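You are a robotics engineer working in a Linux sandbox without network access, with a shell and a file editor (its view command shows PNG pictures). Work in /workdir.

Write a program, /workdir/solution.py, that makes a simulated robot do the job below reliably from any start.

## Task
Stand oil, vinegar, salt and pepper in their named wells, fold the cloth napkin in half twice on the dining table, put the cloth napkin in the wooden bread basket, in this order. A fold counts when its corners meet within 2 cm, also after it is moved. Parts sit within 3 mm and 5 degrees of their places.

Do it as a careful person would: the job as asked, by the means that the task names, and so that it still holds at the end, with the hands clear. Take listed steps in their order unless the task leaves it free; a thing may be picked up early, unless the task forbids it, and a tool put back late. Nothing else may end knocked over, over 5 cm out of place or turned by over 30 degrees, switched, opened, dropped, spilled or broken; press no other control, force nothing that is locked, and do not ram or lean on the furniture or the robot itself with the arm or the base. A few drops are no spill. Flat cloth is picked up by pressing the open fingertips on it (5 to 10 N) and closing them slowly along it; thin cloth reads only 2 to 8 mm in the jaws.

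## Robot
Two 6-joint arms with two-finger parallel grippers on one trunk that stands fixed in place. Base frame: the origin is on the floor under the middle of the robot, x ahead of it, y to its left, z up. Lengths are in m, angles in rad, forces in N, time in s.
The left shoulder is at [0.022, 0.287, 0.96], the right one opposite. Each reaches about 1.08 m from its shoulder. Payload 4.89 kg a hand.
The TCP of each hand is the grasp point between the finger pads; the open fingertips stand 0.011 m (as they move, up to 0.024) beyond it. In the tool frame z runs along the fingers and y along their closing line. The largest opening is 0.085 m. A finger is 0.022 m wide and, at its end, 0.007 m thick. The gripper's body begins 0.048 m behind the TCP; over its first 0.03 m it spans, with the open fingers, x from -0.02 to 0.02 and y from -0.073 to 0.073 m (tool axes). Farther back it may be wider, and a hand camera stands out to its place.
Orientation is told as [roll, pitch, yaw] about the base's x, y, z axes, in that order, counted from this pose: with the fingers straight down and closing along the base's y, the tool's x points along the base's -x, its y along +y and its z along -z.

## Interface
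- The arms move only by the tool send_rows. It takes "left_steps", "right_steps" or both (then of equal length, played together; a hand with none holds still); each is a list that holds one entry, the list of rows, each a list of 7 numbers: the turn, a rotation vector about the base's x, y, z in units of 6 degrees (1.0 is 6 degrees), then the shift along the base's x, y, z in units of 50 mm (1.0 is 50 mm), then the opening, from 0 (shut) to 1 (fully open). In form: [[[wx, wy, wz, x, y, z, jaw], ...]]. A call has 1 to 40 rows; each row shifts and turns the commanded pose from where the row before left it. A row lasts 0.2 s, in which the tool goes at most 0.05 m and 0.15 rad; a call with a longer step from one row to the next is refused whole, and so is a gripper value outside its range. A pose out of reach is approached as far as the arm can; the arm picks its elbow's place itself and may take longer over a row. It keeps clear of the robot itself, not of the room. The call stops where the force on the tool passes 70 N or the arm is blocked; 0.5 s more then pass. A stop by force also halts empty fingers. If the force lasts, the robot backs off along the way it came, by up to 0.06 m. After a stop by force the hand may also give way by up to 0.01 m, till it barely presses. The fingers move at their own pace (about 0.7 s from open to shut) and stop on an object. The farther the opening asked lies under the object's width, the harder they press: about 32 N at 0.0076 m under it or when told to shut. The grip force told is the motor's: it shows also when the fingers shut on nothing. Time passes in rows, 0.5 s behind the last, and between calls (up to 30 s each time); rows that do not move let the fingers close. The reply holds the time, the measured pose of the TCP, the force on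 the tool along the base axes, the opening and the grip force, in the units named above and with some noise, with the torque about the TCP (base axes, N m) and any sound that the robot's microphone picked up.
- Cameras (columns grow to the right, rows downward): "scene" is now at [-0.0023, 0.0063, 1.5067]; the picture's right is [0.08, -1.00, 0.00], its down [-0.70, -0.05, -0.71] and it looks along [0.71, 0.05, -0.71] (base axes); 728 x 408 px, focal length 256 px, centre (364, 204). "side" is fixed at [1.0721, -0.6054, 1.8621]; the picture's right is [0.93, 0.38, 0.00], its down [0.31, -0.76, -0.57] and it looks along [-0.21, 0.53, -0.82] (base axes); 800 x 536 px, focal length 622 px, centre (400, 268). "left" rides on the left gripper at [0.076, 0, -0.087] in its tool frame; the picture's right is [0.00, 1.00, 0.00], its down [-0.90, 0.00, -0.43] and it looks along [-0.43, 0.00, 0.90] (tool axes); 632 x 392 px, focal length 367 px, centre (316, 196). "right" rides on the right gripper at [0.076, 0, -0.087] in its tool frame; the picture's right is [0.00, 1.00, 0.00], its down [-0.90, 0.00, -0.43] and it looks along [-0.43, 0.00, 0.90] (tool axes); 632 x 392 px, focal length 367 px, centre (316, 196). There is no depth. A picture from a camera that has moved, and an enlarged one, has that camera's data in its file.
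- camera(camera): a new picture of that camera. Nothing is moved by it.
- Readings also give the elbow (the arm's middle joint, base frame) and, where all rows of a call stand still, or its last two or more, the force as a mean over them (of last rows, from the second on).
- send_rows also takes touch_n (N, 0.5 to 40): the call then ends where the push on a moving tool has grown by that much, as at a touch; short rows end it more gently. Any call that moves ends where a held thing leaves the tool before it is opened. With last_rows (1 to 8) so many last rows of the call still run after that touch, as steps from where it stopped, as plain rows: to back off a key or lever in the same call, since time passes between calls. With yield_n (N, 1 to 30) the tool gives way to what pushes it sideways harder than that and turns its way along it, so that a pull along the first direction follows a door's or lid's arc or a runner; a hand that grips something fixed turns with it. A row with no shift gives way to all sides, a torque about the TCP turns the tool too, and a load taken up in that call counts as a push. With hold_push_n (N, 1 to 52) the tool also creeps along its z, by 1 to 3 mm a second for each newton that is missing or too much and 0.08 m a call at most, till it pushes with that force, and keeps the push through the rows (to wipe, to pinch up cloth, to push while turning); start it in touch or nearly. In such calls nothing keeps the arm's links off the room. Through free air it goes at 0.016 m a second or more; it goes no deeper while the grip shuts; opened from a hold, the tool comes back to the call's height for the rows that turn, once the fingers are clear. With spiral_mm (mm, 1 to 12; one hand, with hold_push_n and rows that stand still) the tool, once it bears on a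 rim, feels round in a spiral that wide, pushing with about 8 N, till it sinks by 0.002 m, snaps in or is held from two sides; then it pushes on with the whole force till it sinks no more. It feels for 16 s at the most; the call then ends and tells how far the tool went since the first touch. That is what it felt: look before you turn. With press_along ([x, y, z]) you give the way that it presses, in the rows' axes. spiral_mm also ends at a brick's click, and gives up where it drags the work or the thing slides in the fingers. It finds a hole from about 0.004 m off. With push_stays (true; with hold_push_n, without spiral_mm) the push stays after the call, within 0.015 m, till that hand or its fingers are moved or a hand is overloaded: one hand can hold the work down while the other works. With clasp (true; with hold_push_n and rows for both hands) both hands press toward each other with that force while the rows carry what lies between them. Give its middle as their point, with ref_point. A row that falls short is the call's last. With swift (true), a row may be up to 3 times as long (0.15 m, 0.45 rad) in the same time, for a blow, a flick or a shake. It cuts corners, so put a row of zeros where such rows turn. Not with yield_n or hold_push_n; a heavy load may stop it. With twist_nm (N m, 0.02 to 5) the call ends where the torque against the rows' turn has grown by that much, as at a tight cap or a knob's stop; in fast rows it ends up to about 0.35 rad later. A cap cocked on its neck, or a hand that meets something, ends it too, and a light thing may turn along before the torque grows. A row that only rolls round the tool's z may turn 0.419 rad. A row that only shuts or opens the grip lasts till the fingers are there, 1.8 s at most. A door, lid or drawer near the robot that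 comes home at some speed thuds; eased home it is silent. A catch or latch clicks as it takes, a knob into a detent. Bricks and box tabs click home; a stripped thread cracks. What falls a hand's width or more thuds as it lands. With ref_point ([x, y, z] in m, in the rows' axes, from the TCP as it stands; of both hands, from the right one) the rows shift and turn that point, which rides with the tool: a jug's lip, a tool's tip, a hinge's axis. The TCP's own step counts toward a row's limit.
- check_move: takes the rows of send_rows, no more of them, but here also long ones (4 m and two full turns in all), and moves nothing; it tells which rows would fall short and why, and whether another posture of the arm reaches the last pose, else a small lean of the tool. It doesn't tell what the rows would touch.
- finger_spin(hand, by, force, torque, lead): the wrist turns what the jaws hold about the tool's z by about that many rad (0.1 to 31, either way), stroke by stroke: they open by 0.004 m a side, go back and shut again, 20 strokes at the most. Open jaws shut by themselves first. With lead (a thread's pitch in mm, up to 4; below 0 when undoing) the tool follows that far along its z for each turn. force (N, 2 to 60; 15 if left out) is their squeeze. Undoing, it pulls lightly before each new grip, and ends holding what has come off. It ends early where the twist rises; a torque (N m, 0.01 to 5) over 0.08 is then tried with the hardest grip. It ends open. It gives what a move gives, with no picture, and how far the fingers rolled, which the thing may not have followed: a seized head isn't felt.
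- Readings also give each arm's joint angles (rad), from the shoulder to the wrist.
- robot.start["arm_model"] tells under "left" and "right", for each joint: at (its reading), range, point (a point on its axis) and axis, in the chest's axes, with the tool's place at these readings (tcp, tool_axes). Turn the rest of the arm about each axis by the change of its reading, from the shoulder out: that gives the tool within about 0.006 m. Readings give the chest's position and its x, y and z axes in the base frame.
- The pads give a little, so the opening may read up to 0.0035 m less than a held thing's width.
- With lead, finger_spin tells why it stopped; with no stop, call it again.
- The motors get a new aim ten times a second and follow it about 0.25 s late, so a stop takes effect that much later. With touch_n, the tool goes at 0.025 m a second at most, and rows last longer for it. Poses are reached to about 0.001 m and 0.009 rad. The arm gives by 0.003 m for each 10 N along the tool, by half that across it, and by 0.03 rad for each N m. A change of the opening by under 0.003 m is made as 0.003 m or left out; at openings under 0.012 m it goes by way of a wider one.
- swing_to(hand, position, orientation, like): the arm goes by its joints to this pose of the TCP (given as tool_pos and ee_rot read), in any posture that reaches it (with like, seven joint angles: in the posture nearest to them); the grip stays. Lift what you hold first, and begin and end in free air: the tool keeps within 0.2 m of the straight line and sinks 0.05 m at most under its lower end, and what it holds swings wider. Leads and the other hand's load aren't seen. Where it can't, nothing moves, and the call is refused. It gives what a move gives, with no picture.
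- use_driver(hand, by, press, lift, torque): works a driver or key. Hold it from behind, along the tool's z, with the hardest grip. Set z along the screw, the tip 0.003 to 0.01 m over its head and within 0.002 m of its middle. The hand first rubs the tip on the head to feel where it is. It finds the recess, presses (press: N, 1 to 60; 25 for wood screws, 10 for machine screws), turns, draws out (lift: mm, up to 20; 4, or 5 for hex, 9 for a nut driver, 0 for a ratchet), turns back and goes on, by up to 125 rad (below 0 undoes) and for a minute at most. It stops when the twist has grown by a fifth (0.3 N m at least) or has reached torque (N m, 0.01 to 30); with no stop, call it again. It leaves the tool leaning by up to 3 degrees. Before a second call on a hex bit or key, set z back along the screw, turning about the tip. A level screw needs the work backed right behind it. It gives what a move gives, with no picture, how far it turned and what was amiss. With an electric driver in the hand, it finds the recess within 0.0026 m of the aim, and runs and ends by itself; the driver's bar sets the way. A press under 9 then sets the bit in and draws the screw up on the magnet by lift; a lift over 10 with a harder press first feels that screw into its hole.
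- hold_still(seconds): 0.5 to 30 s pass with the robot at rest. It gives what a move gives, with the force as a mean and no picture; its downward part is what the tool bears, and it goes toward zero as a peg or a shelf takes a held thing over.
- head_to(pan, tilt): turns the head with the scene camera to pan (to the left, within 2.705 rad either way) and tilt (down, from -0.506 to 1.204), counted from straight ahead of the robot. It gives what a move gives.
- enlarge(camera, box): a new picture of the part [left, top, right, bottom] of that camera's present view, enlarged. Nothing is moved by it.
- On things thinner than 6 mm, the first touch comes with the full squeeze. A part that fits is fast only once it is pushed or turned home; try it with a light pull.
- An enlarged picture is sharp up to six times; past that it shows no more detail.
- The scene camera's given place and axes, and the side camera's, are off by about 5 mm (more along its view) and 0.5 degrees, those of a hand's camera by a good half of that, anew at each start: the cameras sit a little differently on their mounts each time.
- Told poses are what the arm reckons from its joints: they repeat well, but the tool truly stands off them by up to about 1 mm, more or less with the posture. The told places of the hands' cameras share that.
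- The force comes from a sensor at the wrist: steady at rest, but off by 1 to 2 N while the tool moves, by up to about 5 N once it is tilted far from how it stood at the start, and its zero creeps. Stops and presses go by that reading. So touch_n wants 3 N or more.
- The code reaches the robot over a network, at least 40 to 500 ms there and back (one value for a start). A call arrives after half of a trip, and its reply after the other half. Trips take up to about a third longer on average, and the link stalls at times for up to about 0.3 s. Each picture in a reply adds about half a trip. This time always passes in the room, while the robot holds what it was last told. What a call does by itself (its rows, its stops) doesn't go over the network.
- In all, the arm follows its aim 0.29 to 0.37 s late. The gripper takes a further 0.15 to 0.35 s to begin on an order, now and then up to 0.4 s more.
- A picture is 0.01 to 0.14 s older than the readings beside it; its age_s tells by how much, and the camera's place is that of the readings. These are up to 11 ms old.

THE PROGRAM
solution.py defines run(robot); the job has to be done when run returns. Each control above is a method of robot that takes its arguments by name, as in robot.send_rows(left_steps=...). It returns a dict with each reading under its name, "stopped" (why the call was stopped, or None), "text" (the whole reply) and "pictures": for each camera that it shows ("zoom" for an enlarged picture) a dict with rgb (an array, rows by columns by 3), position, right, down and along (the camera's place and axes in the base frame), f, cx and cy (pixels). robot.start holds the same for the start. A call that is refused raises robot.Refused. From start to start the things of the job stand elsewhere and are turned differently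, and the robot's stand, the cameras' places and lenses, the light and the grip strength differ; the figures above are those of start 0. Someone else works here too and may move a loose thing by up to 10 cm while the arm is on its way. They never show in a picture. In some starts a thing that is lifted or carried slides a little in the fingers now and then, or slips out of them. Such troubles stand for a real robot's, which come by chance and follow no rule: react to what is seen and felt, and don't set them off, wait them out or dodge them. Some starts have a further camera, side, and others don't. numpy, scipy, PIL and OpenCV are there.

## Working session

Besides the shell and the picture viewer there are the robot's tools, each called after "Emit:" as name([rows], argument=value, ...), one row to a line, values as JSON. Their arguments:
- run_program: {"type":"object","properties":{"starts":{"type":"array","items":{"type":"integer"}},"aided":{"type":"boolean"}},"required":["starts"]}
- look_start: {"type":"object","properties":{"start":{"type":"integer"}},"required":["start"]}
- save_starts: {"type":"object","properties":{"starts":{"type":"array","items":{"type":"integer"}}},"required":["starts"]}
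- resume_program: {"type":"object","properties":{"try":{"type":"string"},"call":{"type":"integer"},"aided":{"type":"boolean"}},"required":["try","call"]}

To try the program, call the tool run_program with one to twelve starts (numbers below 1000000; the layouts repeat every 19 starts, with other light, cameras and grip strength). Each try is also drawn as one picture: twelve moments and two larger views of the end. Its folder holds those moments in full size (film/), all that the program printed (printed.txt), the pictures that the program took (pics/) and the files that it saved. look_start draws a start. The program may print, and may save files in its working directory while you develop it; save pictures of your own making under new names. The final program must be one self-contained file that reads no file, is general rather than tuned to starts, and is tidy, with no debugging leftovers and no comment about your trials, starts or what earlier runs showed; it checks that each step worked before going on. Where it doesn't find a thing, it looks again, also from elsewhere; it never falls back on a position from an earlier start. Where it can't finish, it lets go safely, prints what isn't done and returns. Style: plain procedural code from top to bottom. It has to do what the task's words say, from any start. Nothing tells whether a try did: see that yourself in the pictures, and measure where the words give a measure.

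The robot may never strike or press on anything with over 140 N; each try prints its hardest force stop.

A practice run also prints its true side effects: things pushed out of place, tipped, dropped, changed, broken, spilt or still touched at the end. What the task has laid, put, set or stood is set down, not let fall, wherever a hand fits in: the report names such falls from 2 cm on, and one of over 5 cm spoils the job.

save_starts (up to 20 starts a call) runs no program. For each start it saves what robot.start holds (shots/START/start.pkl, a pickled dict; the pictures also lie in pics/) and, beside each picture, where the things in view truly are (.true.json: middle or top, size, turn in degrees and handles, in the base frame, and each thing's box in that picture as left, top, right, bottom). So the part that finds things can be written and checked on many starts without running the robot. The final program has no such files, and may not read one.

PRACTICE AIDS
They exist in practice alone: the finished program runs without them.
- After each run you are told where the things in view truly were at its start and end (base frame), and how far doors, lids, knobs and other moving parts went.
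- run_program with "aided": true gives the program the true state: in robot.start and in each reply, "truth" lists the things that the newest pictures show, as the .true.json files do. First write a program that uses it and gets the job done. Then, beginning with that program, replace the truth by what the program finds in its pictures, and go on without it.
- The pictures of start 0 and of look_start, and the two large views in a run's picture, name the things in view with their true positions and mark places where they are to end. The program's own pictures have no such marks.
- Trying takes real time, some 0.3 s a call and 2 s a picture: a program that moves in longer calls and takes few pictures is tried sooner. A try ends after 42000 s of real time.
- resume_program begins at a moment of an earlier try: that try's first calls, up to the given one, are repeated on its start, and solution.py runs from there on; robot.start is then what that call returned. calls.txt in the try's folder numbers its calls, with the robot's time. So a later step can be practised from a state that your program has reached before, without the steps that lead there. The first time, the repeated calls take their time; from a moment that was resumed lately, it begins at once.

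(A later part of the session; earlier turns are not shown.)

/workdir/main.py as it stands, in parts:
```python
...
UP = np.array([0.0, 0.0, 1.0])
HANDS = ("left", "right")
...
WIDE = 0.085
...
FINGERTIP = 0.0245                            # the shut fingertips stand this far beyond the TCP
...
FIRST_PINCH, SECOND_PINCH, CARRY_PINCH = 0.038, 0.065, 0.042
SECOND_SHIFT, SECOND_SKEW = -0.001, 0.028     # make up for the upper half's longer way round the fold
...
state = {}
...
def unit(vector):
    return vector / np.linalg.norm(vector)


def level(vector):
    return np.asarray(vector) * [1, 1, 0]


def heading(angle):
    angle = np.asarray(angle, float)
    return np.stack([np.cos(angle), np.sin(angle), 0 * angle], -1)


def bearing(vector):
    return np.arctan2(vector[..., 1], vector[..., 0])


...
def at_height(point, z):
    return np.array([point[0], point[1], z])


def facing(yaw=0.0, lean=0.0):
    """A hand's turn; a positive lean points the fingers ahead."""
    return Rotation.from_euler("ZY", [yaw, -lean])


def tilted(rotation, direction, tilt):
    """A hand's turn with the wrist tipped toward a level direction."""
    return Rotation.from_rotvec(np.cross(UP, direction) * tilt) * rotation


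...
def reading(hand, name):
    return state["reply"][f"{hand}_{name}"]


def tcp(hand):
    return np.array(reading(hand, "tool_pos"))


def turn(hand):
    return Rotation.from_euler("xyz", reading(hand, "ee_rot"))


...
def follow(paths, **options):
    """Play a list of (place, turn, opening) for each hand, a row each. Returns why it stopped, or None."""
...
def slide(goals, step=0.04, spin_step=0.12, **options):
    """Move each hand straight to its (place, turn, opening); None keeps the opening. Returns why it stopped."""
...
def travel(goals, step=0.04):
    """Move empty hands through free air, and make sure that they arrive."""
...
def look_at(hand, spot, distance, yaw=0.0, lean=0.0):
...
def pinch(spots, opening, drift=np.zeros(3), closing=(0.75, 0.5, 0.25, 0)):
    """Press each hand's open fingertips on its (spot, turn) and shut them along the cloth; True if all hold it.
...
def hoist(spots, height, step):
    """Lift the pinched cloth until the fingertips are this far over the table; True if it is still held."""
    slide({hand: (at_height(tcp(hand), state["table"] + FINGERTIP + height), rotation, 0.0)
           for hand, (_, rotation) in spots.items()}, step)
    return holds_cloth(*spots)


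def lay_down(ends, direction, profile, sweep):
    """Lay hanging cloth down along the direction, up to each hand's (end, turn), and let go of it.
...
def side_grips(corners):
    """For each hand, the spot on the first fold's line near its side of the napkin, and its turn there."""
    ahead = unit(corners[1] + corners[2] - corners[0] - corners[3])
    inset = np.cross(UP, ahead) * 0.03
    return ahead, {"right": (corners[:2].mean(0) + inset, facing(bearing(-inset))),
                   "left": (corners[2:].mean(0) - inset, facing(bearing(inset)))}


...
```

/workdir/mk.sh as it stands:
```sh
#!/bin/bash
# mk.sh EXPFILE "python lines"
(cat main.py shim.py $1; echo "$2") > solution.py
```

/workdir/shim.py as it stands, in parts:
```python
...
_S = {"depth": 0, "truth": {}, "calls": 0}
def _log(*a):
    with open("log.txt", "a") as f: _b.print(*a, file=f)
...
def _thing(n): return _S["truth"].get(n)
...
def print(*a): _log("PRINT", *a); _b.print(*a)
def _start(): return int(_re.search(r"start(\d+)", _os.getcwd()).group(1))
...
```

View /workdir/my/a.png

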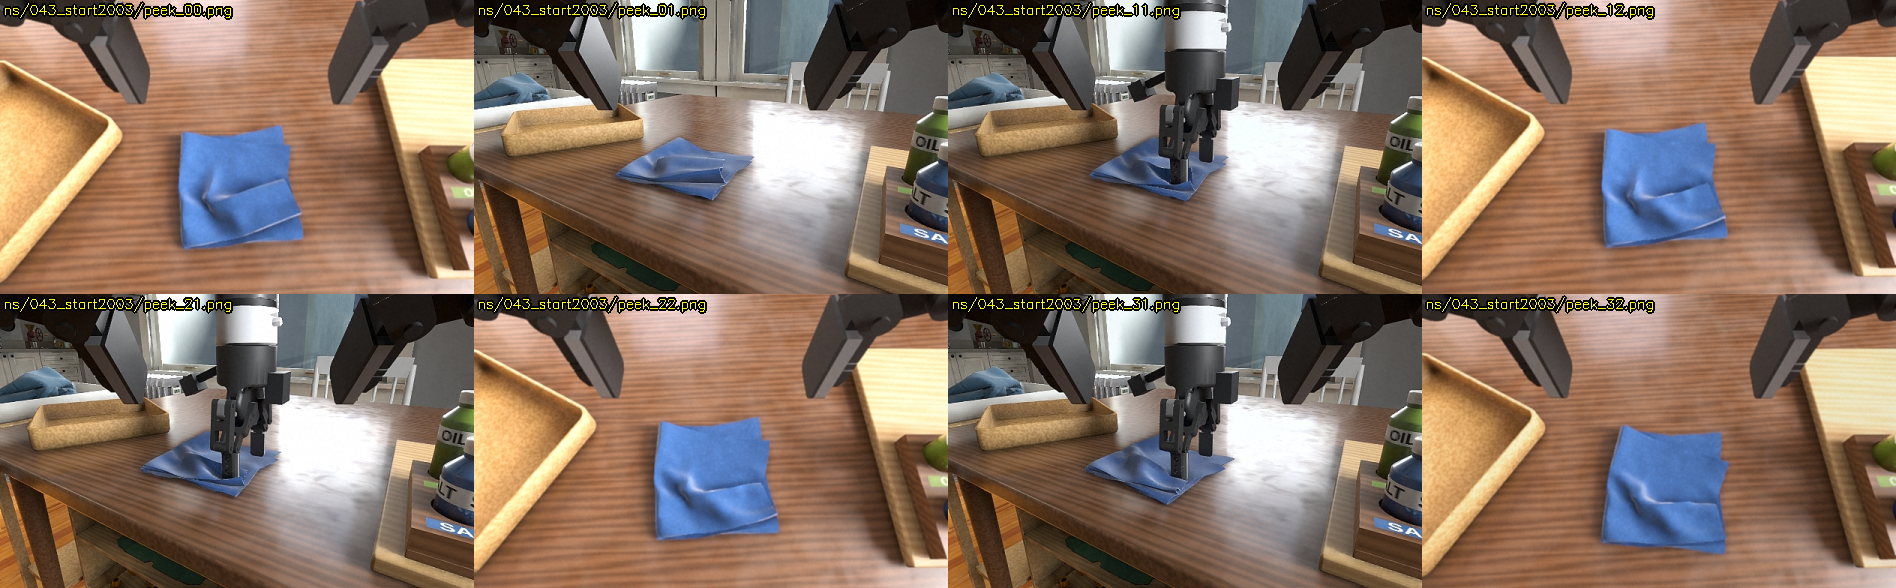

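```bash
cd /workdir && cat expr.py | head -60; echo; cat expq.py | head -50
```

```text
def _corners():
    for cam in ("scene", "left"):
        _S["truth"].pop("cloth napkin", None)
        state["robot"].camera(camera=cam); o = _thing("cloth napkin")
        if o and "own_corners" in o: return np.array(o["own_corners"]), o["top_z"]
def _phase(tag, direction):
    c, top = _corners(); ax = np.array([np.cross(direction, UP), direction]); q = (c - c[1]) @ ax.T * 1000
    _log("PH", tag, *["%d" % x for x in q[[0, 3, 2]].ravel().round()], round(max(np.linalg.norm(a - b) for a in q for b in q)))
def _lay(end, rotation, direction, profile, step=.012, extra=()):
    profile = np.array(profile)[::-1]; u = np.cross(direction, UP)
    def pose(before, more=0):
        height, tilt, lat = (np.interp(before, profile[:, 0], profile[:, c]) for c in (1, 2, 3))
        r = tilted(rotation, direction, tilt)
        return end - direction * before + UP * height + u * (lat + more) + r.apply(UP) * FINGERTIP, r, 0.0
    befores = [profile[-1, 0], *np.arange(0, profile[-1, 0], step)[::-1]]
    slide({"left": pose(befores[0])}, 0.02, 0.08)
    follow({"left": [pose(b) for b in befores] + [pose(0, m) for m in extra]})
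    return [pose(b) for b in befores[::-2] + befores[:1]]
_ld = lay_down
def lay_down(ends, direction, profile, sweep):
    if "second fold" not in state["done"]: return _ld(ends, direction, profile, sweep)
    end, rotation = ends["left"]; H = profile[0][0] - .049; V = _variants(H); names = list(V); n = _start()
    names = list(np.random.default_rng(n).permutation(names))
    for name in names:
        back = _lay(end, rotation, direction, *V[name]); _phase(name, direction)
        slide({"left": (at_height(tcp("left") - direction * .06, state["table"] + FINGERTIP + H + .06), rotation, 0.0)}, 0.025)
        _log("W", reading("left", "grip_width"))
    _ld(ends, direction, profile, sweep)
def _setup(n):
    global stand_bottles
    stand_bottles = lambda workplace: (find_stand(), park("right"), {})[2]
def _variants(H):
    def P(l0=0, l1=0, l2=0, l3=0):
        return [(H + .049, H + .054, 0, l0), (H + .027, H + .004, 0, l0), (H - .015, H * .75 + .002, .06, l1), (H / 2, H / 2, .125, l2), (0, .012, .25, l3)]
    def K(l0=0, l2=0, l3=0):
        return [(H + .049, H + .054, 0, l0), (H + .027, H + .004, 0, l0), (.032, .014, .25, l2), (0, .008, .25, l3)]
    return {"A": (P(),), "B": (P(.02, .014, .008, 0),), "C": (P(.02, 0, 0, 0),), "D": (P(.01, .01, .01, -.015),),
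            "F": (P(), .012, (.007, .014, .007, 0, -.007, -.014, -.007, 0)), "K": (K(),), "L": (K(.018, .005, -.005),), "E": (P(-.02, -.014, -.008, 0),)}

def _corners():
    for cam in ("scene", "right", "left"):
        _S["truth"].pop("cloth napkin", None)
        state["robot"].camera(camera=cam); o = _thing("cloth napkin")
        if o and "own_corners" in o: return np.array(o["own_corners"]), o["top_z"]
def _phase(tag, yaw):
    c, top = _corners(); ax = np.array([heading(yaw), heading(yaw + np.pi / 2), UP]); q = (c - c[1]) @ ax.T * 1000
    k = 3 if tag == "h" else 2
    _log("PH", tag, " ".join(",".join("%d" % x for x in q[i, :k].round()) for i in (0, 3, 2)), *(["^%d" % round(top * 1000 - 750), "M%d" % round(max(np.linalg.norm(a - b) for a in q for b in q))] if k == 2 else []))
    return c
def _run(robot):
    start = robot.start; n = _start(); P = _par(n); _log("PAR", dict(P=P)); rng = np.random.default_rng(n)
    state.update(robot=robot, reply=start, table=.75, done=[], opening=dict.fromkeys(HANDS, WIDE), mount={h: np.zeros(6) for h in HANDS},
                 shoulder={"left": np.array([.06, .42, .96]), "right": np.array([.06, -.42, .96])})
    t = start["truth"]; o = [o for o in (t["things"] if isinstance(t, dict) else t) if "basket" in o["name"]][0]
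    _S["basket"] = (at_height(o.get("centre", o.get("top")), .754), np.radians((o["yaw"] + 45) % 90 - 45))
    c = np.array([[.686, -.125, .751], [.985, -.085, .751], [.952, .217, .751], [.651, .177, .751]]) + level(rng.normal(0, .0007, (4, 3)))
    ahead, spots = side_grips(c); width = .302; hang = (width - FIRST_PINCH) / 2
    if tcp("left")[1] < .15: travel({"left": (np.array([.62, .25, 1.05]), facing(), WIDE)})
    travel({hand: (spot + UP * .16, rotation, FIRST_PINCH) for hand, (spot, rotation) in spots.items()})
    pinch(spots, FIRST_PINCH); hoist(spots, hang + .02, .02)
    lay_down({hand: (at_height(spot - ahead * 0.12, .75), rotation) for hand, (spot, rotation) in spots.items()}, -ahead, [(0.18, hang + 0.022, 0.3), (0, 0.01, 0.55)], 0.025)
    slide({"right": (np.array([.56, .0, .86]), facing(.15, .9), WIDE) if P.get("peek") else (np.array([.58, -.35, 1.0]), facing(), WIDE), "left": (np.array([.72, .12, .93]), facing(.1), WIDE)})
    _S["peek"] = P.get("peek")
    c, _ = _corners(); left = unit(level(c[2] + c[3] - c[0] - c[1])); ahead = np.cross(left, UP); yaw = bearing(ahead)
    middle = at_height(c.mean(0) - ahead * .072, .75) + level(rng.normal(0, .0007, 3))
    hang = (width - P["w"]) / 2 + 0.013; rotation = facing(yaw + P["skew"])
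    spots = {"left": (middle + left * P["shift"] + ahead * P["du"], rotation)}
    _fold2(P, spots, middle, ahead, left, yaw, hang, rotation)
    c = _phase("2", yaw)
    _, middle, half = measure_square(at_height(c.mean(0) - ahead * .07 + left * .07, .75), left, width)
    if P.get("carry", 1):
        floor = np.array(_thing("wooden bread basket").get("centre", [0, 0, 0])) if 0 else None
        _carry(P, at_height(middle, .75), left, half, yaw)
    _log("PRINT", "")
def _fold2(P, spots, middle, ahead, left, yaw, hang, rotation):
    pinch(spots, P["w"], closing=np.linspace(1, 0, P["rows"] + 1)[1:])
    if P["up"]: regrip("left", P["up"]); tighten("left")
    hang += P["up"] - .008
    hoist(spots, hang + 0.035, 0.02); d = P["drag"]
    profile = [(0.18 + d, hang + 0.03, 0.15), (0.125 + d, hang - 0.015, 0.25), (d, 0.016, 0.5), (0, 0.012, 0.5)]
    lay_down({"left": (middle + left * 0.08 + ahead * P["du"], rotation)}, left, profile, 0.035)
    _peek("c", middle + left * .03, .12)
def _carry(P, middle, spine, half, yaw):
    w, inset, tilt = P.get("cw", .038), P.get("inset", -.004), P.get("ct", 0)
    spots = {"left": (middle + spine * (half - w / 2 - inset + FINGERTIP * tilt), Rotation.from_rotvec(np.cross(UP, spine) * tilt) * facing(yaw))}
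    pinch(spots, w, -spine * w / 2 * P.get("drift", 1), (0.85, 0.7, 0.55, 0.4, 0.25, 0.1, 0, 0, 0)); _peek("d", middle + spine * .03, .1)
    hang = .15 - inset - w
    hoist({"left": (None, facing(yaw))}, hang + .059, 0.025); _phase("h", yaw)
    floor, yaw = _S["basket"]; spine = heading(yaw + np.pi / 2)
```

```bash
cd /workdir && cat > expu.py <<'EOF'
def _corners():
    for cam in ("scene", "right", "left"):
        _S["truth"].pop("cloth napkin", None)
        state["robot"].camera(camera=cam); o = _thing("cloth napkin")
        if o and "own_corners" in o: return np.array(o["own_corners"]), o["top_z"]
def _phase(tag, yaw):
    c, top = _corners(); ax = np.array([heading(yaw), heading(yaw + np.pi / 2), UP]); q = (c - c[1]) @ ax.T * 1000
    _log("PH", tag, " ".join(",".join("%d" % x for x in q[i, :2].round()) for i in (0, 3, 2)), "^%d" % round(top * 1000 - 750), "M%d" % round(max(np.linalg.norm(a - b) for a in q for b in q)))
    return c
def _lshot(tag):
    im = np.array(state["robot"].camera(camera="left")["pictures"]["left"]["rgb"], np.uint8)[::-1, ::-1, ::-1]; cv2.imwrite(f"peek_{tag}.png", im)
def _drop(w): return .0567 - np.sqrt(.057 ** 2 - (w / 2 - .006) ** 2)
def _undo(middle, yaw, w):
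    left = heading(yaw + np.pi / 2)
    follow({"left": [(tcp("left") + UP * up, turn("left"), o) for up, o in ((0, .01), (.004, .02), (.008, .03), (.02, .03), (.05, .03))]})
    out = {"left": left, "right": -left}
    for height, step in ((0.07, 0.04), (0.0035, 0.02)):
        slide({h: (at_height(middle + out[h] * .085, state["table"] + FINGERTIP + height), tilted(facing(yaw), out[h], 0), 0.0) for h in HANDS}, step)
    follow({h: [(tcp(h) + out[h] * d, turn(h), 0.0) for d in (0, 0, 0, 0, *np.linspace(0, .042, 8)[1:], .042)] for h in HANDS}, hold_push_n=6)
    slide({h: (tcp(h) + UP * .05, turn(h), 0.0) for h in HANDS})
def _run(robot):
    start = robot.start; n = _start(); rng = np.random.default_rng(n)
    state.update(robot=robot, reply=start, table=.75, done=[], opening=dict.fromkeys(HANDS, WIDE), mount={h: np.zeros(6) for h in HANDS},
                 shoulder={"left": np.array([.06, .42, .96]), "right": np.array([.06, -.42, .96])})
    c = np.array([[.686, -.125, .751], [.985, -.085, .751], [.952, .217, .751], [.651, .177, .751]]) + level(rng.normal(0, .0007, (4, 3)))
    ahead, spots = side_grips(c); width = .302; hang = (width - FIRST_PINCH) / 2
    if tcp("left")[1] < .15: travel({"left": (np.array([.62, .25, 1.05]), facing(), WIDE)})
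    travel({hand: (spot + UP * .16, rotation, FIRST_PINCH) for hand, (spot, rotation) in spots.items()})
    pinch(spots, FIRST_PINCH); state["table"] = np.mean([tcp(hand)[2] for hand in HANDS]) - FINGERTIP; hoist(spots, hang + .02, .02)
    lay_down({hand: (at_height(spot - ahead * 0.12, state["table"]), rotation) for hand, (spot, rotation) in spots.items()}, -ahead, [(0.18, hang + 0.022, 0.3), (0, 0.01, 0.55)], 0.025)
    plan = _plan(n, rng)
    for k, P in enumerate(plan):
        slide({"right": (np.array([.74, -.13, .95]), facing(.1), 0.0), "left": (np.array([.74, .14, .90]), facing(.1), SECOND_PINCH)})
        c = _phase(f"s{k}", .11); left = unit(level(c[2] + c[3] - c[0] - c[1])); ahead = np.cross(left, UP); yaw = bearing(ahead)
        middle = at_height(c[1:3].mean(0) * .5 + c.mean(0) * .5 - ahead * .072, state["table"]) + level(rng.normal(0, .0007, 3))
        w = P.get("w", SECOND_PINCH); hang = (width - w) / 2 + 0.005; rotation = facing(yaw + P.get("skew", SECOND_SKEW))
        spots = {"left": (middle + left * P.get("shift", SECOND_SHIFT) + heading(yaw + P.get("skew", SECOND_SKEW)) * P.get("du", 0), rotation)}
        pinch(spots, w, **({"closing": P["closing"]} if "closing" in P else {})); _lshot(f"{k}_{P['tag']}"); _log("PH", "pinch", P["tag"], reading("left", "grip_width"))
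        if k < len(plan) - 1: _undo(middle, yaw, w)
    hoist(spots, hang + 0.035, 0.02); _lshot("h"); _phase("h", yaw)
    profile = [(0.24, hang + 0.03, 0.15), (0.185, hang - 0.015, 0.25), (0.06, 0.016, 0.5), (0, 0.012, 0.5)]
    lay_down({"left": (at_height(spots["left"][0] + left * 0.08, state["table"]), rotation)}, left, profile, 0.035)
    look_at("left", middle + left * .03, .36); _lshot("t"); _phase("t", yaw)
    _log("PRINT", "")
EOF
./mk.sh expu.py "def _plan(n, rng):
    dus = [*rng.permutation([-24, -12, 0, 12, 24]), (-10, -17, -24)[n % 3]]
    return [dict(du=d / 1000, tag=f'du{d:+d}') for d in dus]" && python3 -c "
for n in range(800,816): print(n, n%19, end='; ')"
```

```text
800 2; 801 3; 802 4; 803 5; 804 6; 805 7; 806 8; 807 9; 808 10; 809 11; 810 12; 811 13; 812 14; 813 15; 814 16; 815 17; 
```

Emit:
run_program(starts=[798,799,800,801,802,803,805,806,807,808,809,810], aided=true)

```text
start 798: the program ran to its end; ended at 185 s after 84 calls; force stops 0; side effects: none; picture: runs/044_start798/film.png
truly, at the start (base frame, m): oil cruet middle [0.925, -0.285, 0.816], turned 0.0 degrees; vinegar cruet middle [0.85, -0.195, 0.816], turned 0.0 degrees; salt cellar middle [0.925, -0.195, 0.803], turned 0.0 degrees; pepper pot middle [0.85, -0.285, 0.803], turned 0.0 degrees; cloth napkin middle [0.821, 0.051, 0.751], its own corners [[0.686, -0.125, 0.751], [0.985, -0.085, 0.751], [0.952, 0.217, 0.751], [0.651, 0.177, 0.751]], 100% lying open; dining table top [1.0, 0.05, 0.75], turned 0.0 degrees; wooden bread basket top [0.824, 0.378, 0.754], turned -54.0 degrees; cruet stand middle [0.72, -0.24, 0.779], turned -90.0 degrees
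truly, at the end (base frame, m): oil cruet middle [0.925, -0.285, 0.816], turned 0.0 degrees; vinegar cruet middle [0.85, -0.195, 0.816], turned 0.0 degrees; salt cellar middle [0.925, -0.195, 0.803], turned 0.0 degrees; pepper pot middle [0.85, -0.285, 0.803], turned 0.0 degrees; cloth napkin middle [0.776, -0.069, 0.764], its own corners [[0.841, -0.059, 0.751], [0.844, -0.076, 0.752], [0.84, -0.032, 0.751], [0.837, -0.046, 0.751]], 17% lying open; dining table top [1.0, 0.05, 0.75], turned 0.0 degrees; wooden bread basket top [0.824, 0.378, 0.754], turned -54.0 degrees; cruet stand middle [0.72, -0.24, 0.779], turned -90.0 degrees; cruet board middle [0.8, -0.24, 0.758], turned -90.0 degrees; wooden bread basket middle [0.824, 0.378, 0.77], turned -54.0 degrees
truly, parts that move: green mailer right front ear turns from 90 (shut) to 0 (open) degrees: -0 at the start, -0 to -0 on the way, -0 at the end; green mailer front wall turns from 90 (shut) to 0 (open) degrees: 0 at the start, 0 to 0 on the way, 0 at the end; green mailer left front ear turns from 90 (shut) to 0 (open) degrees: -0 at the start, -0 to -0 on the way, -0 at the end

start 799: the program ran to its end; ended at 175 s after 84 calls; force stops 0; side effects: none; picture: runs/044_start799/film.png
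truly, at the start (base frame, m): oil cruet middle [0.925, -0.285, 0.816], turned 0.0 degrees; vinegar cruet middle [0.85, -0.195, 0.816], turned 0.0 degrees; salt cellar middle [0.925, -0.195, 0.803], turned 0.0 degrees; pepper pot middle [0.85, -0.285, 0.803], turned 0.0 degrees; cloth napkin middle [0.821, 0.051, 0.751], its own corners [[0.686, -0.125, 0.751], [0.985, -0.085, 0.751], [0.952, 0.217, 0.751], [0.651, 0.177, 0.751]], 100% lying open; dining table top [1.0, 0.05, 0.75], turned 0.0 degrees; wooden bread basket top [0.828, 0.387, 0.754], turned -104.0 degrees; cruet stand middle [0.72, -0.24, 0.779], turned -90.0 degrees; cruet board middle [0.8, -0.24, 0.758], turned -90.0 degrees
truly, at the end (base frame, m): oil cruet middle [0.925, -0.285, 0.816], turned 0.0 degrees; vinegar cruet middle [0.85, -0.195, 0.816], turned 0.0 degrees; salt cellar middle [0.925, -0.195, 0.803], turned 0.0 degrees; pepper pot middle [0.85, -0.285, 0.803], turned 0.0 degrees; cloth napkin middle [0.762, -0.053, 0.768], its own corners [[0.825, -0.077, 0.751], [0.814, -0.077, 0.757], [0.84, -0.036, 0.751], [0.828, -0.05, 0.751]], 15% lying open; dining table top [1.0, 0.05, 0.75], turned 0.0 degrees; wooden bread basket top [0.828, 0.387, 0.754], turned -104.0 degrees; cruet stand middle [0.72, -0.24, 0.779], turned -90.0 degrees; cruet board middle [0.8, -0.24, 0.758], turned -90.0 degrees; wooden bread basket middle [0.828, 0.387, 0.77], turned -104.0 degrees
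truly, parts that move: green mailer right front ear turns from 90 (shut) to 0 (open) degrees: -0 at the start, -0 to -0 on the way, -0 at the end; green mailer front wall turns from 90 (shut) to 0 (open) degrees: 0 at the start, 0 to 0 on the way, 0 at the end; green mailer left front ear turns from 90 (shut) to 0 (open) degrees: -0 at the start, -0 to -0 on the way, -0 at the end

start 800: the program ran to its end; ended at 167 s after 85 calls; force stops 0; side effects: none; picture: runs/044_start800/film.png
truly, at the start (base frame, m): oil cruet middle [0.925, -0.285, 0.816], turned 0.0 degrees; vinegar cruet middle [0.85, -0.195, 0.816], turned 0.0 degrees; salt cellar middle [0.925, -0.195, 0.803], turned 0.0 degrees; pepper pot middle [0.85, -0.285, 0.803], turned 0.0 degrees; cloth napkin middle [0.821, 0.051, 0.751], its own corners [[0.686, -0.125, 0.751], [0.985, -0.085, 0.751], [0.952, 0.217, 0.751], [0.651, 0.177, 0.751]], 100% lying open; dining table top [1.0, 0.05, 0.75], turned 0.0 degrees; wooden bread basket top [0.8, 0.367, 0.754], turned -72.0 degrees; cruet stand middle [0.72, -0.24, 0.779], turned -90.0 degrees; cruet board middle [0.8, -0.24, 0.758], turned -90.0 degrees
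truly, at the end (base frame, m): oil cruet middle [0.925, -0.285, 0.816], turned 0.0 degrees; vinegar cruet middle [0.85, -0.195, 0.816], turned 0.0 degrees; salt cellar middle [0.925, -0.195, 0.803], turned 0.0 degrees; pepper pot middle [0.85, -0.285, 0.803], turned 0.0 degrees; cloth napkin middle [0.741, -0.064, 0.769], its own corners [[0.815, -0.055, 0.753], [0.791, -0.078, 0.751], [0.838, -0.033, 0.751], [0.823, -0.038, 0.751]], 18% lying open; dining table top [1.0, 0.05, 0.75], turned 0.0 degrees; wooden bread basket top [0.8, 0.367, 0.754], turned -72.0 degrees; cruet stand middle [0.72, -0.24, 0.779], turned -90.0 degrees; cruet board middle [0.8, -0.24, 0.758], turned -90.0 degrees; wooden bread basket middle [0.8, 0.367, 0.77], turned -72.0 degrees
truly, parts that move: green mailer right front ear turns from 90 (shut) to 0 (open) degrees: -0 at the start, -0 to -0 on the way, -0 at the end; green mailer front wall turns from 90 (shut) to 0 (open) degrees: 0 at the start, 0 to 0 on the way, 0 at the end; green mailer left front ear turns from 90 (shut) to 0 (open) degrees: -0 at the start, -0 to -0 on the way, -0 at the end

start 801: the program ran to its end; ended at 194 s after 86 calls; force stops 0; side effects: none; picture: runs/044_start801/film.png
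truly, at the start (base frame, m): oil cruet middle [0.925, -0.285, 0.816], turned 0.0 degrees; vinegar cruet middle [0.85, -0.195, 0.816], turned 0.0 degrees; salt cellar middle [0.925, -0.195, 0.803], turned 0.0 degrees; pepper pot middle [0.85, -0.285, 0.803], turned 0.0 degrees; cloth napkin middle [0.821, 0.051, 0.751], its own corners [[0.686, -0.125, 0.751], [0.985, -0.085, 0.751], [0.952, 0.217, 0.751], [0.651, 0.177, 0.751]], 100% lying open; dining table top [1.0, 0.05, 0.75], turned 0.0 degrees; wooden bread basket top [0.808, 0.389, 0.754], turned -73.0 degrees; cruet stand middle [0.72, -0.24, 0.779], turned -90.0 degrees; cruet board middle [0.8, -0.24, 0.758], turned -90.0 degrees; wooden bread basket middle [0.808, 0.389, 0.77], turned -73.0 degrees
truly, at the end (base frame, m): oil cruet middle [0.925, -0.285, 0.816], turned 0.0 degrees; vinegar cruet middle [0.85, -0.195, 0.816], turned 0.0 degrees; salt cellar middle [0.925, -0.195, 0.803], turned 0.0 degrees; pepper pot middle [0.85, -0.285, 0.803], turned 0.0 degrees; cloth napkin middle [0.771, -0.04, 0.76], its own corners [[0.825, -0.078, 0.752], [0.818, -0.11, 0.751], [0.833, -0.044, 0.751], [0.826, -0.066, 0.751]], 22% lying open; dining table top [1.0, 0.05, 0.75], turned 0.0 degrees; wooden bread basket top [0.808, 0.389, 0.754], turned -73.0 degrees; cruet stand middle [0.72, -0.24, 0.779], turned -90.0 degrees; cruet board middle [0.8, -0.24, 0.758], turned -90.0 degrees; wooden bread basket middle [0.808, 0.389, 0.77], turned -73.0 degrees
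truly, parts that move: green mailer right front ear turns from 90 (shut) to 0 (open) degrees: -0 at the start, -0 to -0 on the way, -0 at the end; green mailer front wall turns from 90 (shut) to 0 (open) degrees: 0 at the start, 0 to 0 on the way, 0 at the end; green mailer left front ear turns from 90 (shut) to 0 (open) degrees: -0 at the start, -0 to -0 on the way, -0 at the end

start 802: the program ran to its end; ended at 200 s after 88 calls; force stops 0; side effects: none; picture: runs/044_start802/film.png
truly, at the start (base frame, m): oil cruet middle [0.925, -0.285, 0.816], turned 0.0 degrees; vinegar cruet middle [0.85, -0.195, 0.816], turned 0.0 degrees; salt cellar middle [0.925, -0.195, 0.803], turned 0.0 degrees; pepper pot middle [0.85, -0.285, 0.803], turned 0.0 degrees; cloth napkin middle [0.821, 0.051, 0.751], its own corners [[0.686, -0.125, 0.751], [0.985, -0.085, 0.751], [0.952, 0.217, 0.751], [0.651, 0.177, 0.751]], 100% lying open; dining table top [1.0, 0.05, 0.75], turned 0.0 degrees; wooden bread basket top [0.771, 0.339, 0.754], turned -75.0 degrees; cruet stand middle [0.72, -0.24, 0.779], turned -90.0 degrees; cruet board middle [0.8, -0.24, 0.758], turned -90.0 degrees
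truly, at the end (base frame, m): oil cruet middle [0.925, -0.285, 0.816], turned 0.0 degrees; vinegar cruet middle [0.85, -0.195, 0.816], turned 0.0 degrees; salt cellar middle [0.925, -0.195, 0.803], turned 0.0 degrees; pepper pot middle [0.85, -0.285, 0.803], turned 0.0 degrees; cloth napkin middle [0.758, -0.057, 0.76], its own corners [[0.826, -0.077, 0.754], [0.826, -0.106, 0.751], [0.826, -0.011, 0.751], [0.831, -0.046, 0.751]], 17% lying open; dining table top [1.0, 0.05, 0.75], turned 0.0 degrees; wooden bread basket top [0.771, 0.339, 0.754], turned -75.0 degrees; cruet stand middle [0.72, -0.24, 0.779], turned -90.0 degrees; cruet board middle [0.8, -0.24, 0.758], turned -90.0 degrees; wooden bread basket middle [0.771, 0.339, 0.77], turned -75.0 degrees
truly, parts that move: green mailer right front ear turns from 90 (shut) to 0 (open) degrees: -0 at the start, -0 to -0 on the way, -0 at the end; green mailer front wall turns from 90 (shut) to 0 (open) degrees: 0 at the start, 0 to 0 on the way, 0 at the end; green mailer left front ear turns from 90 (shut) to 0 (open) degrees: -0 at the start, -0 to -0 on the way, -0 at the end

start 803: the program ran to its end; ended at 199 s after 87 calls; force stops 0; side effects: none; picture: runs/044_start803/film.png
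truly, at the start (base frame, m): oil cruet middle [0.925, -0.285, 0.816], turned 0.0 degrees; vinegar cruet middle [0.85, -0.195, 0.816], turned 0.0 degrees; salt cellar middle [0.925, -0.195, 0.803], turned 0.0 degrees; pepper pot middle [0.85, -0.285, 0.803], turned 0.0 degrees; cloth napkin middle [0.821, 0.051, 0.751], its own corners [[0.686, -0.125, 0.751], [0.985, -0.085, 0.751], [0.952, 0.217, 0.751], [0.651, 0.177, 0.751]], 100% lying open; dining table top [1.0, 0.05, 0.75], turned 0.0 degrees; wooden bread basket top [0.789, 0.403, 0.754], turned -66.0 degrees; cruet stand middle [0.72, -0.24, 0.779], turned -90.0 degrees; cruet board middle [0.8, -0.24, 0.758], turned -90.0 degrees
truly, at the end (base frame, m): oil cruet middle [0.925, -0.285, 0.816], turned 0.0 degrees; vinegar cruet middle [0.85, -0.195, 0.816], turned 0.0 degrees; salt cellar middle [0.925, -0.195, 0.803], turned 0.0 degrees; pepper pot middle [0.85, -0.285, 0.803], turned 0.0 degrees; cloth napkin middle [0.746, -0.062, 0.762], its own corners [[0.825, -0.045, 0.751], [0.818, -0.054, 0.751], [0.837, -0.02, 0.751], [0.827, -0.029, 0.751]], 20% lying open; dining table top [1.0, 0.05, 0.75], turned 0.0 degrees; wooden bread basket top [0.789, 0.403, 0.754], turned -66.0 degrees; cruet stand middle [0.72, -0.24, 0.779], turned -90.0 degrees; cruet board middle [0.8, -0.24, 0.758], turned -90.0 degrees; wooden bread basket middle [0.789, 0.403, 0.77], turned -66.0 degrees
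truly, parts that move: green mailer right front ear turns from 90 (shut) to 0 (open) degrees: -0 at the start, -0 to -0 on the way, -0 at the end; green mailer front wall turns from 90 (shut) to 0 (open) degrees: 0 at the start, 0 to 0 on the way, 0 at the end; green mailer left front ear turns from 90 (shut) to 0 (open) degrees: -0 at the start, -0 to -0 on the way, -0 at the end

start 805: the program ran to its end; ended at 186 s after 86 calls; force stops 0; side effects: none; picture: runs/044_start805/film.png
truly, at the start (base frame, m): oil cruet middle [0.925, -0.285, 0.816], turned 0.0 degrees; vinegar cruet middle [0.85, -0.195, 0.816], turned 0.0 degrees; salt cellar middle [0.925, -0.195, 0.803], turned 0.0 degrees; pepper pot middle [0.85, -0.285, 0.803], turned 0.0 degrees; cloth napkin middle [0.821, 0.051, 0.751], its own corners [[0.686, -0.125, 0.751], [0.985, -0.085, 0.751], [0.952, 0.217, 0.751], [0.651, 0.177, 0.751]], 100% lying open; dining table top [1.0, 0.05, 0.75], turned 0.0 degrees; wooden bread basket top [0.778, 0.388, 0.754], turned -64.0 degrees; cruet stand middle [0.72, -0.24, 0.779], turned -90.0 degrees; cruet board middle [0.8, -0.24, 0.758], turned -90.0 degrees; wooden bread basket middle [0.778, 0.388, 0.77], turned -64.0 degrees
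truly, at the end (base frame, m): oil cruet middle [0.925, -0.285, 0.816], turned 0.0 degrees; vinegar cruet middle [0.85, -0.195, 0.816], turned 0.0 degrees; salt cellar middle [0.925, -0.195, 0.803], turned 0.0 degrees; pepper pot middle [0.85, -0.285, 0.803], turned 0.0 degrees; cloth napkin middle [0.754, -0.058, 0.761], its own corners [[0.828, -0.061, 0.751], [0.826, -0.075, 0.754], [0.841, -0.039, 0.751], [0.834, -0.044, 0.751]], 17% lying open; dining table top [1.0, 0.05, 0.75], turned 0.0 degrees; wooden bread basket top [0.778, 0.388, 0.754], turned -64.0 degrees; cruet stand middle [0.72, -0.24, 0.779], turned -90.0 degrees; cruet board middle [0.8, -0.24, 0.758], turned -90.0 degrees; wooden bread basket middle [0.778, 0.388, 0.77], turned -64.0 degrees
truly, parts that move: green mailer right front ear turns from 90 (shut) to 0 (open) degrees: -0 at the start, -0 to -0 on the way, -0 at the end; green mailer front wall turns from 90 (shut) to 0 (open) degrees: 0 at the start, 0 to 0 on the way, 0 at the end; green mailer left front ear turns from 90 (shut) to 0 (open) degrees: -0 at the start, -0 to -0 on the way, -0 at the end

start 806: the program ran to its end; ended at 171 s after 85 calls; force stops 0; side effects: none; picture: runs/044_start806/film.png
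truly, at the start (base frame, m): oil cruet middle [0.925, -0.285, 0.816], turned 0.0 degrees; vinegar cruet middle [0.85, -0.195, 0.816], turned 0.0 degrees; salt cellar middle [0.925, -0.195, 0.803], turned 0.0 degrees; pepper pot middle [0.85, -0.285, 0.803], turned 0.0 degrees; cloth napkin middle [0.821, 0.051, 0.751], its own corners [[0.686, -0.125, 0.751], [0.985, -0.085, 0.751], [0.952, 0.217, 0.751], [0.651, 0.177, 0.751]], 100% lying open; dining table top [1.0, 0.05, 0.75], turned 0.0 degrees; wooden bread basket top [0.781, 0.388, 0.754], turned -119.0 degrees; cruet stand middle [0.72, -0.24, 0.779], turned -90.0 degrees; cruet board middle [0.8, -0.24, 0.758], turned -90.0 degrees
truly, at the end (base frame, m): oil cruet middle [0.925, -0.285, 0.816], turned 0.0 degrees; vinegar cruet middle [0.85, -0.195, 0.816], turned 0.0 degrees; salt cellar middle [0.925, -0.195, 0.803], turned 0.0 degrees; pepper pot middle [0.85, -0.285, 0.803], turned 0.0 degrees; cloth napkin middle [0.749, -0.06, 0.761], its own corners [[0.813, -0.034, 0.751], [0.819, -0.08, 0.751], [0.817, 0.003, 0.751], [0.819, -0.029, 0.752]], 17% lying open; dining table top [1.0, 0.05, 0.75], turned 0.0 degrees; wooden bread basket top [0.781, 0.388, 0.754], turned -119.0 degrees; cruet stand middle [0.72, -0.24, 0.779], turned -90.0 degrees; cruet board middle [0.8, -0.24, 0.758], turned -90.0 degrees; wooden bread basket middle [0.781, 0.388, 0.77], turned -119.0 degrees
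truly, parts that move: green mailer right front ear turns from 90 (shut) to 0 (open) degrees: -0 at the start, -0 to -0 on the way, -0 at the end; green mailer front wall turns from 90 (shut) to 0 (open) degrees: 0 at the start, 0 to 0 on the way, 0 at the end; green mailer left front ear turns from 90 (shut) to 0 (open) degrees: -0 at the start, -0 to -0 on the way, -0 at the end

start 807: the program ran to its end; ended at 197 s after 87 calls; force stops 0; side effects: none; picture: runs/044_start807/film.png
truly, at the start (base frame, m): oil cruet middle [0.925, -0.285, 0.816], turned 0.0 degrees; vinegar cruet middle [0.85, -0.195, 0.816], turned 0.0 degrees; salt cellar middle [0.925, -0.195, 0.803], turned 0.0 degrees; pepper pot middle [0.85, -0.285, 0.803], turned 0.0 degrees; cloth napkin middle [0.821, 0.051, 0.751], its own corners [[0.686, -0.125, 0.751], [0.985, -0.085, 0.751], [0.952, 0.217, 0.751], [0.651, 0.177, 0.751]], 100% lying open; dining table top [1.0, 0.05, 0.75], turned 0.0 degrees; wooden bread basket top [0.773, 0.377, 0.754], turned -112.0 degrees; cruet stand middle [0.72, -0.24, 0.779], turned -90.0 degrees; cruet board middle [0.8, -0.24, 0.758], turned -90.0 degrees; wooden bread basket middle [0.773, 0.377, 0.77], turned -112.0 degrees
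truly, at the end (base frame, m): oil cruet middle [0.925, -0.285, 0.816], turned 0.0 degrees; vinegar cruet middle [0.85, -0.195, 0.816], turned 0.0 degrees; salt cellar middle [0.925, -0.195, 0.803], turned 0.0 degrees; pepper pot middle [0.85, -0.285, 0.803], turned 0.0 degrees; cloth napkin middle [0.755, -0.076, 0.772], its own corners [[0.807, -0.029, 0.751], [0.825, -0.076, 0.751], [0.85, -0.047, 0.751], [0.738, 0.043, 0.752]], 22% lying open; dining table top [1.0, 0.05, 0.75], turned 0.0 degrees; wooden bread basket top [0.773, 0.377, 0.754], turned -112.0 degrees; cruet stand middle [0.72, -0.24, 0.779], turned -90.0 degrees; cruet board middle [0.8, -0.24, 0.758], turned -90.0 degrees; wooden bread basket middle [0.773, 0.377, 0.77], turned -112.0 degrees
truly, parts that move: green mailer right front ear turns from 90 (shut) to 0 (open) degrees: -0 at the start, -0 to -0 on the way, -0 at the end; green mailer front wall turns from 90 (shut) to 0 (open) degrees: 0 at the start, 0 to 0 on the way, 0 at the end; green mailer left front ear turns from 90 (shut) to 0 (open) degrees: -0 at the start, -0 to -0 on the way, -0 at the end

start 808: the program ran to its end; ended at 211 s after 88 calls; force stops 0; side effects: none; picture: runs/044_start808/film.png
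truly, at the start (base frame, m): oil cruet middle [0.925, -0.285, 0.816], turned 0.0 degrees; vinegar cruet middle [0.85, -0.195, 0.816], turned 0.0 degrees; salt cellar middle [0.925, -0.195, 0.803], turned 0.0 degrees; pepper pot middle [0.85, -0.285, 0.803], turned 0.0 degrees; cloth napkin middle [0.821, 0.051, 0.751], its own corners [[0.686, -0.125, 0.751], [0.985, -0.085, 0.751], [0.952, 0.217, 0.751], [0.651, 0.177, 0.751]], 100% lying open; dining table top [1.0, 0.05, 0.75], turned 0.0 degrees; wooden bread basket top [0.746, 0.381, 0.754], turned -83.0 degrees; cruet stand middle [0.72, -0.24, 0.779], turned -90.0 degrees; wooden bread basket middle [0.746, 0.381, 0.77], turned -83.0 degrees; cruet board middle [0.8, -0.24, 0.758], turned -90.0 degrees
truly, at the end (base frame, m): oil cruet middle [0.925, -0.285, 0.816], turned 0.0 degrees; vinegar cruet middle [0.85, -0.195, 0.816], turned 0.0 degrees; salt cellar middle [0.925, -0.195, 0.803], turned 0.0 degrees; pepper pot middle [0.85, -0.285, 0.803], turned 0.0 degrees; cloth napkin middle [0.759, -0.057, 0.764], its own corners [[0.824, -0.073, 0.751], [0.813, -0.108, 0.752], [0.82, -0.027, 0.751], [0.822, -0.062, 0.751]], 16% lying open; dining table top [1.0, 0.05, 0.75], turned 0.0 degrees; wooden bread basket top [0.746, 0.381, 0.754], turned -83.0 degrees; cruet stand middle [0.72, -0.24, 0.779], turned -90.0 degrees; cruet board middle [0.8, -0.24, 0.758], turned -90.0 degrees; wooden bread basket middle [0.746, 0.381, 0.77], turned -83.0 degrees
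truly, parts that move: green mailer right front ear turns from 90 (shut) to 0 (open) degrees: -0 at the start, -0 to -0 on the way, -0 at the end; green mailer front wall turns from 90 (shut) to 0 (open) degrees: 0 at the start, 0 to 0 on the way, 0 at the end; green mailer left front ear turns from 90 (shut) to 0 (open) degrees: -0 at the start, -0 to -0 on the way, -0 at the end

start 809: the program ran to its end; ended at 174 s after 86 calls; force stops 0; side effects: none; picture: runs/044_start809/film.png
truly, at the start (base frame, m): oil cruet middle [0.925, -0.285, 0.816], turned 0.0 degrees; vinegar cruet middle [0.85, -0.195, 0.816], turned 0.0 degrees; salt cellar middle [0.925, -0.195, 0.803], turned 0.0 degrees; pepper pot middle [0.85, -0.285, 0.803], turned 0.0 degrees; cloth napkin middle [0.821, 0.051, 0.751], its own corners [[0.686, -0.125, 0.751], [0.985, -0.085, 0.751], [0.952, 0.217, 0.751], [0.651, 0.177, 0.751]], 100% lying open; dining table top [1.0, 0.05, 0.75], turned 0.0 degrees; wooden bread basket top [0.82, 0.366, 0.754], turned -85.0 degrees; cruet stand middle [0.72, -0.24, 0.779], turned -90.0 degrees; wooden bread basket middle [0.82, 0.366, 0.77], turned -85.0 degrees
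truly, at the end (base frame, m): oil cruet middle [0.925, -0.285, 0.816], turned 0.0 degrees; vinegar cruet middle [0.85, -0.195, 0.816], turned 0.0 degrees; salt cellar middle [0.925, -0.195, 0.803], turned 0.0 degrees; pepper pot middle [0.85, -0.285, 0.803], turned 0.0 degrees; cloth napkin middle [0.744, -0.053, 0.767], its own corners [[0.812, -0.06, 0.751], [0.798, -0.072, 0.75], [0.843, -0.006, 0.751], [0.814, -0.034, 0.751]], 20% lying open; dining table top [1.0, 0.05, 0.75], turned 0.0 degrees; wooden bread basket top [0.82, 0.366, 0.754], turned -85.0 degrees; cruet stand middle [0.72, -0.24, 0.779], turned -90.0 degrees; cruet board middle [0.8, -0.24, 0.758], turned -90.0 degrees; wooden bread basket middle [0.82, 0.366, 0.77], turned -85.0 degrees
truly, parts that move: green mailer right front ear turns from 90 (shut) to 0 (open) degrees: -0 at the start, -0 to -0 on the way, -0 at the end; green mailer front wall turns from 90 (shut) to 0 (open) degrees: 0 at the start, 0 to 0 on the way, 0 at the end; green mailer left front ear turns from 90 (shut) to 0 (open) degrees: -0 at the start, -0 to -0 on the way, -0 at the end

start 810: the program ran to its end; ended at 203 s after 86 calls; force stops 0; side effects: none; picture: runs/044_start810/film.png
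truly, at the start (base frame, m): oil cruet middle [0.925, -0.285, 0.816], turned 0.0 degrees; vinegar cruet middle [0.85, -0.195, 0.816], turned 0.0 degrees; salt cellar middle [0.925, -0.195, 0.803], turned 0.0 degrees; pepper pot middle [0.85, -0.285, 0.803], turned 0.0 degrees; cloth napkin middle [0.821, 0.051, 0.751], its own corners [[0.686, -0.125, 0.751], [0.985, -0.085, 0.751], [0.952, 0.217, 0.751], [0.651, 0.177, 0.751]], 100% lying open; dining table top [1.0, 0.05, 0.75], turned 0.0 degrees; wooden bread basket top [0.751, 0.364, 0.754], turned -91.0 degrees; cruet stand middle [0.72, -0.24, 0.779], turned -90.0 degrees; cruet board middle [0.8, -0.24, 0.758], turned -90.0 degrees
truly, at the end (base frame, m): oil cruet middle [0.925, -0.285, 0.816], turned 0.0 degrees; vinegar cruet middle [0.85, -0.195, 0.816], turned 0.0 degrees; salt cellar middle [0.925, -0.195, 0.803], turned 0.0 degrees; pepper pot middle [0.85, -0.285, 0.803], turned 0.0 degrees; cloth napkin middle [0.761, -0.029, 0.757], its own corners [[0.83, -0.071, 0.751], [0.823, -0.111, 0.751], [0.84, -0.037, 0.751], [0.834, -0.062, 0.751]], 26% lying open; dining table top [1.0, 0.05, 0.75], turned 0.0 degrees; wooden bread basket top [0.751, 0.364, 0.754], turned -91.0 degrees; cruet stand middle [0.72, -0.24, 0.779], turned -90.0 degrees; cruet board middle [0.8, -0.24, 0.758], turned -90.0 degrees; wooden bread basket middle [0.751, 0.364, 0.77], turned -91.0 degrees
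truly, parts that move: green mailer right front ear turns from 90 (shut) to 0 (open) degrees: -0 at the start, -0 to -0 on the way, -0 at the end; green mailer front wall turns from 90 (shut) to 0 (open) degrees: 0 at the start, 0 to 0 on the way, 0 at the end; green mailer left front ear turns from 90 (shut) to 0 (open) degrees: -0 at the start, -0 to -0 on the way, -0 at the end
```

```bash
cd /workdir && cp main.py solution.py && for d in runs/044_*; do echo "${d#*start}: $(grep -h -E '^(PH|EXC)' $d/log.txt | sed 's/^PH //; s/pinch //' | tr '\n' '|')"; done | cut -c1-420
```

```text
798: s0 1,-5 -2,299 -2,304 ^13 M309|du+24 0.0032|s1 4,-9 -16,291 -17,297 ^13 M306|du+0 0.0032|s2 5,-8 -18,292 -18,298 ^13 M306|du+12 0.0032|s3 5,-8 -19,291 -19,297 ^13 M305|du-24 0.0032|s4 5,-8 -19,293 -18,299 ^13 M307|du-12 0.0032|s5 4,-6 -17,295 -16,300 ^13 M306|du-10 0.0032|h 12,14 16,41 25,39 ^179 M47|t 0,17 -2,31 4,44 ^46 M44|
799: s0 1,-5 2,299 2,304 ^13 M309|du-24 0.0024|s1 2,-7 1,296 2,302 ^13 M309|du+12 0.0027|s2 3,-8 1,295 2,301 ^13 M309|du+24 0.0032|s3 3,-6 3,295 3,301 ^13 M308|du-12 0.0024|s4 4,-6 6,296 6,302 ^13 M308|du+0 0.0024|s5 6,-5 8,298 8,302 ^13 M307|du-17 0.0027|h 19,5 23,12 27,21 ^187 M35|t 11,-1 16,26 30,38 ^41 M49|
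800: s0 2,-3 0,301 0,305 ^15 M308|du-24 0.0023|s1 4,-6 1,298 1,304 ^15 M309|du+24 0.0029|s2 4,-7 -2,296 0,301 ^15 M307|du+12 0.0029|s3 4,-6 0,298 1,303 ^15 M308|du-12 0.0023|s4 4,-6 4,297 4,302 ^15 M308|du+0 0.0029|s5 5,-5 6,298 7,303 ^15 M308|du-24 0.0023|h 15,10 24,4 24,6 ^184 M27|t 26,21 36,37 51,40 ^67 M65|
801: s0 2,-4 0,300 0,304 ^13 M308|du-24 0.0024|s1 2,-5 0,298 0,304 ^13 M309|du+12 0.0024|s2 3,-7 3,297 3,301 ^13 M309|du+24 0.0024|s3 4,-9 1,294 1,299 ^13 M307|du-12 0.0027|s4 4,-9 3,295 3,300 ^13 M309|du+0 0.0027|s5 4,-8 3,295 3,301 ^13 M309|du-10 0.0024|h 5,7 8,21 9,22 ^183 M24|t 10,31 13,43 22,64 ^34 M68|
802: s0 1,-4 1,300 2,305 ^12 M309|du-12 0.0024|s1 4,-8 5,296 4,302 ^12 M310|du+24 0.0024|s2 2,-11 1,292 1,299 ^13 M310|du+0 0.0024|s3 2,-11 1,293 0,300 ^13 M311|du-24 0.0024|s4 2,-10 -1,294 -1,301 ^13 M311|du+12 0.0024|s5 2,-11 -1,292 -2,300 ^13 M311|du-17 0.0024|h -3,6 15,32 13,44 ^184 M47|t 3,29 12,59 11,94 ^27 M95|
803: s0 0,-5 1,300 1,304 ^15 M309|du-24 0.0029|s1 2,-6 6,297 6,303 ^15 M309|du+24 0.0033|s2 5,-6 6,296 6,302 ^15 M308|du+0 0.0029|s3 4,-6 3,298 3,302 ^15 M308|du+12 0.0024|s4 4,-6 5,297 6,302 ^15 M308|du-12 0.0029|s5 4,-6 7,297 8,302 ^15 M307|du-24 0.0029|h 11,2 19,-2 22,0 ^185 M23|t 8,8 11,24 22,32 ^52 M39|
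805: s0 2,-4 2,300 3,303 ^18 M308|du-24 0.0024|s1 3,-7 3,298 4,302 ^17 M310|du+12 0.0024|s2 3,-8 2,295 3,300 ^17 M309|du+24 0.0024|s3 4,-8 2,294 2,300 ^17 M307|du+0 0.0024|s4 5,-7 6,296 5,302 ^17 M309|du-12 0.0024|s5 3,-7 5,296 3,302 ^17 M310|du-17 0.0024|h 8,3 19,1 22,11 ^186 M25|t 3,14 11,30 19,34 ^26 M39|
806: s0 1,-5 2,300 2,304 ^13 M309|du-12 0.0024|s1 2,-10 -1,293 -3,300 ^13 M310|du+0 0.0024|s2 4,-8 2,297 1,303 ^13 M310|du+12 0.0024|s3 3,-10 -2,292 -3,299 ^13 M310|du+24 0.0024|s4 4,-9 -3,293 -4,300 ^13 M310|du-24 0.0024|s5 4,-9 0,294 -2,301 ^13 M311|du-24 0.0027|h 9,2 19,13 22,18 ^182 M30|t 0,46 6,51 8,83 ^28 M83|
807: s0 2,-4 1,300 2,304 ^14 M308|du+24 0.0027|s1 3,-2 6,298 11,299 ^14 M301|du+12 0.0032|s2 5,-3 9,299 14,300 ^14 M303|du-24 0.0027|s3 4,-1 16,299 20,301 ^14 M302|du+0 0.0027|s4 4,-1 20,299 24,300 ^14 M302|du-12 0.0032|s5 5,-4 15,296 19,298 ^14 M302|du-10 0.0051|h -15,-23 -15,75 10,4 ^182 M98|t -15,48 -79,124 27,27 ^87 M147|
808: s0 1,-5 2,299 2,304 ^10 M309|du+0 0.0025|s1 1,-5 6,298 6,303 ^10 M308|du+12 0.0025|s2 2,-6 6,297 6,303 ^11 M309|du+24 0.0025|s3 4,-6 7,298 8,302 ^10 M307|du-12 0.0029|s4 5,-4 11,300 11,304 ^10 M307|du-24 0.0025|s5 4,-7 12,297 12,301 ^11 M308|du-17 0.0025|h 17,13 26,22 26,31 ^186 M42|t 14,34 13,45 13,80 ^45 M81|
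809: s0 2,-5 1,299 1,304 ^12 M309|du-12 0.0024|s1 3,-6 3,297 2,303 ^12 M309|du+12 0.0024|s2 2,-10 2,294 2,300 ^12 M310|du+0 0.0024|s3 3,-11 3,292 1,301 ^12 M312|du+24 0.0024|s4 2,-12 6,290 3,299 ^13 M312|du-24 0.0024|s5 2,-10 10,294 8,303 ^13 M313|du-24 0.0024|h 8,5 24,0 30,6 ^186 M32|t 15,11 19,37 50,62 ^58 M80|
810: s0 2,-5 3,299 3,303 ^13 M309|du+0 0.0024|s1 2,-6 5,296 5,301 ^13 M308|du+12 0.0024|s2 6,-4 7,299 7,303 ^13 M307|du-24 0.0024|s3 6,-4 13,299 13,302 ^12 M306|du-12 0.0024|s4 6,-7 8,296 7,301 ^13 M308|du+24 0.0024|s5 7,-6 4,295 4,299 ^13 M305|du-10 0.0024|h 11,10 19,20 17,20 ^184 M29|t 11,39 16,48 25,72 ^19 M76|
```

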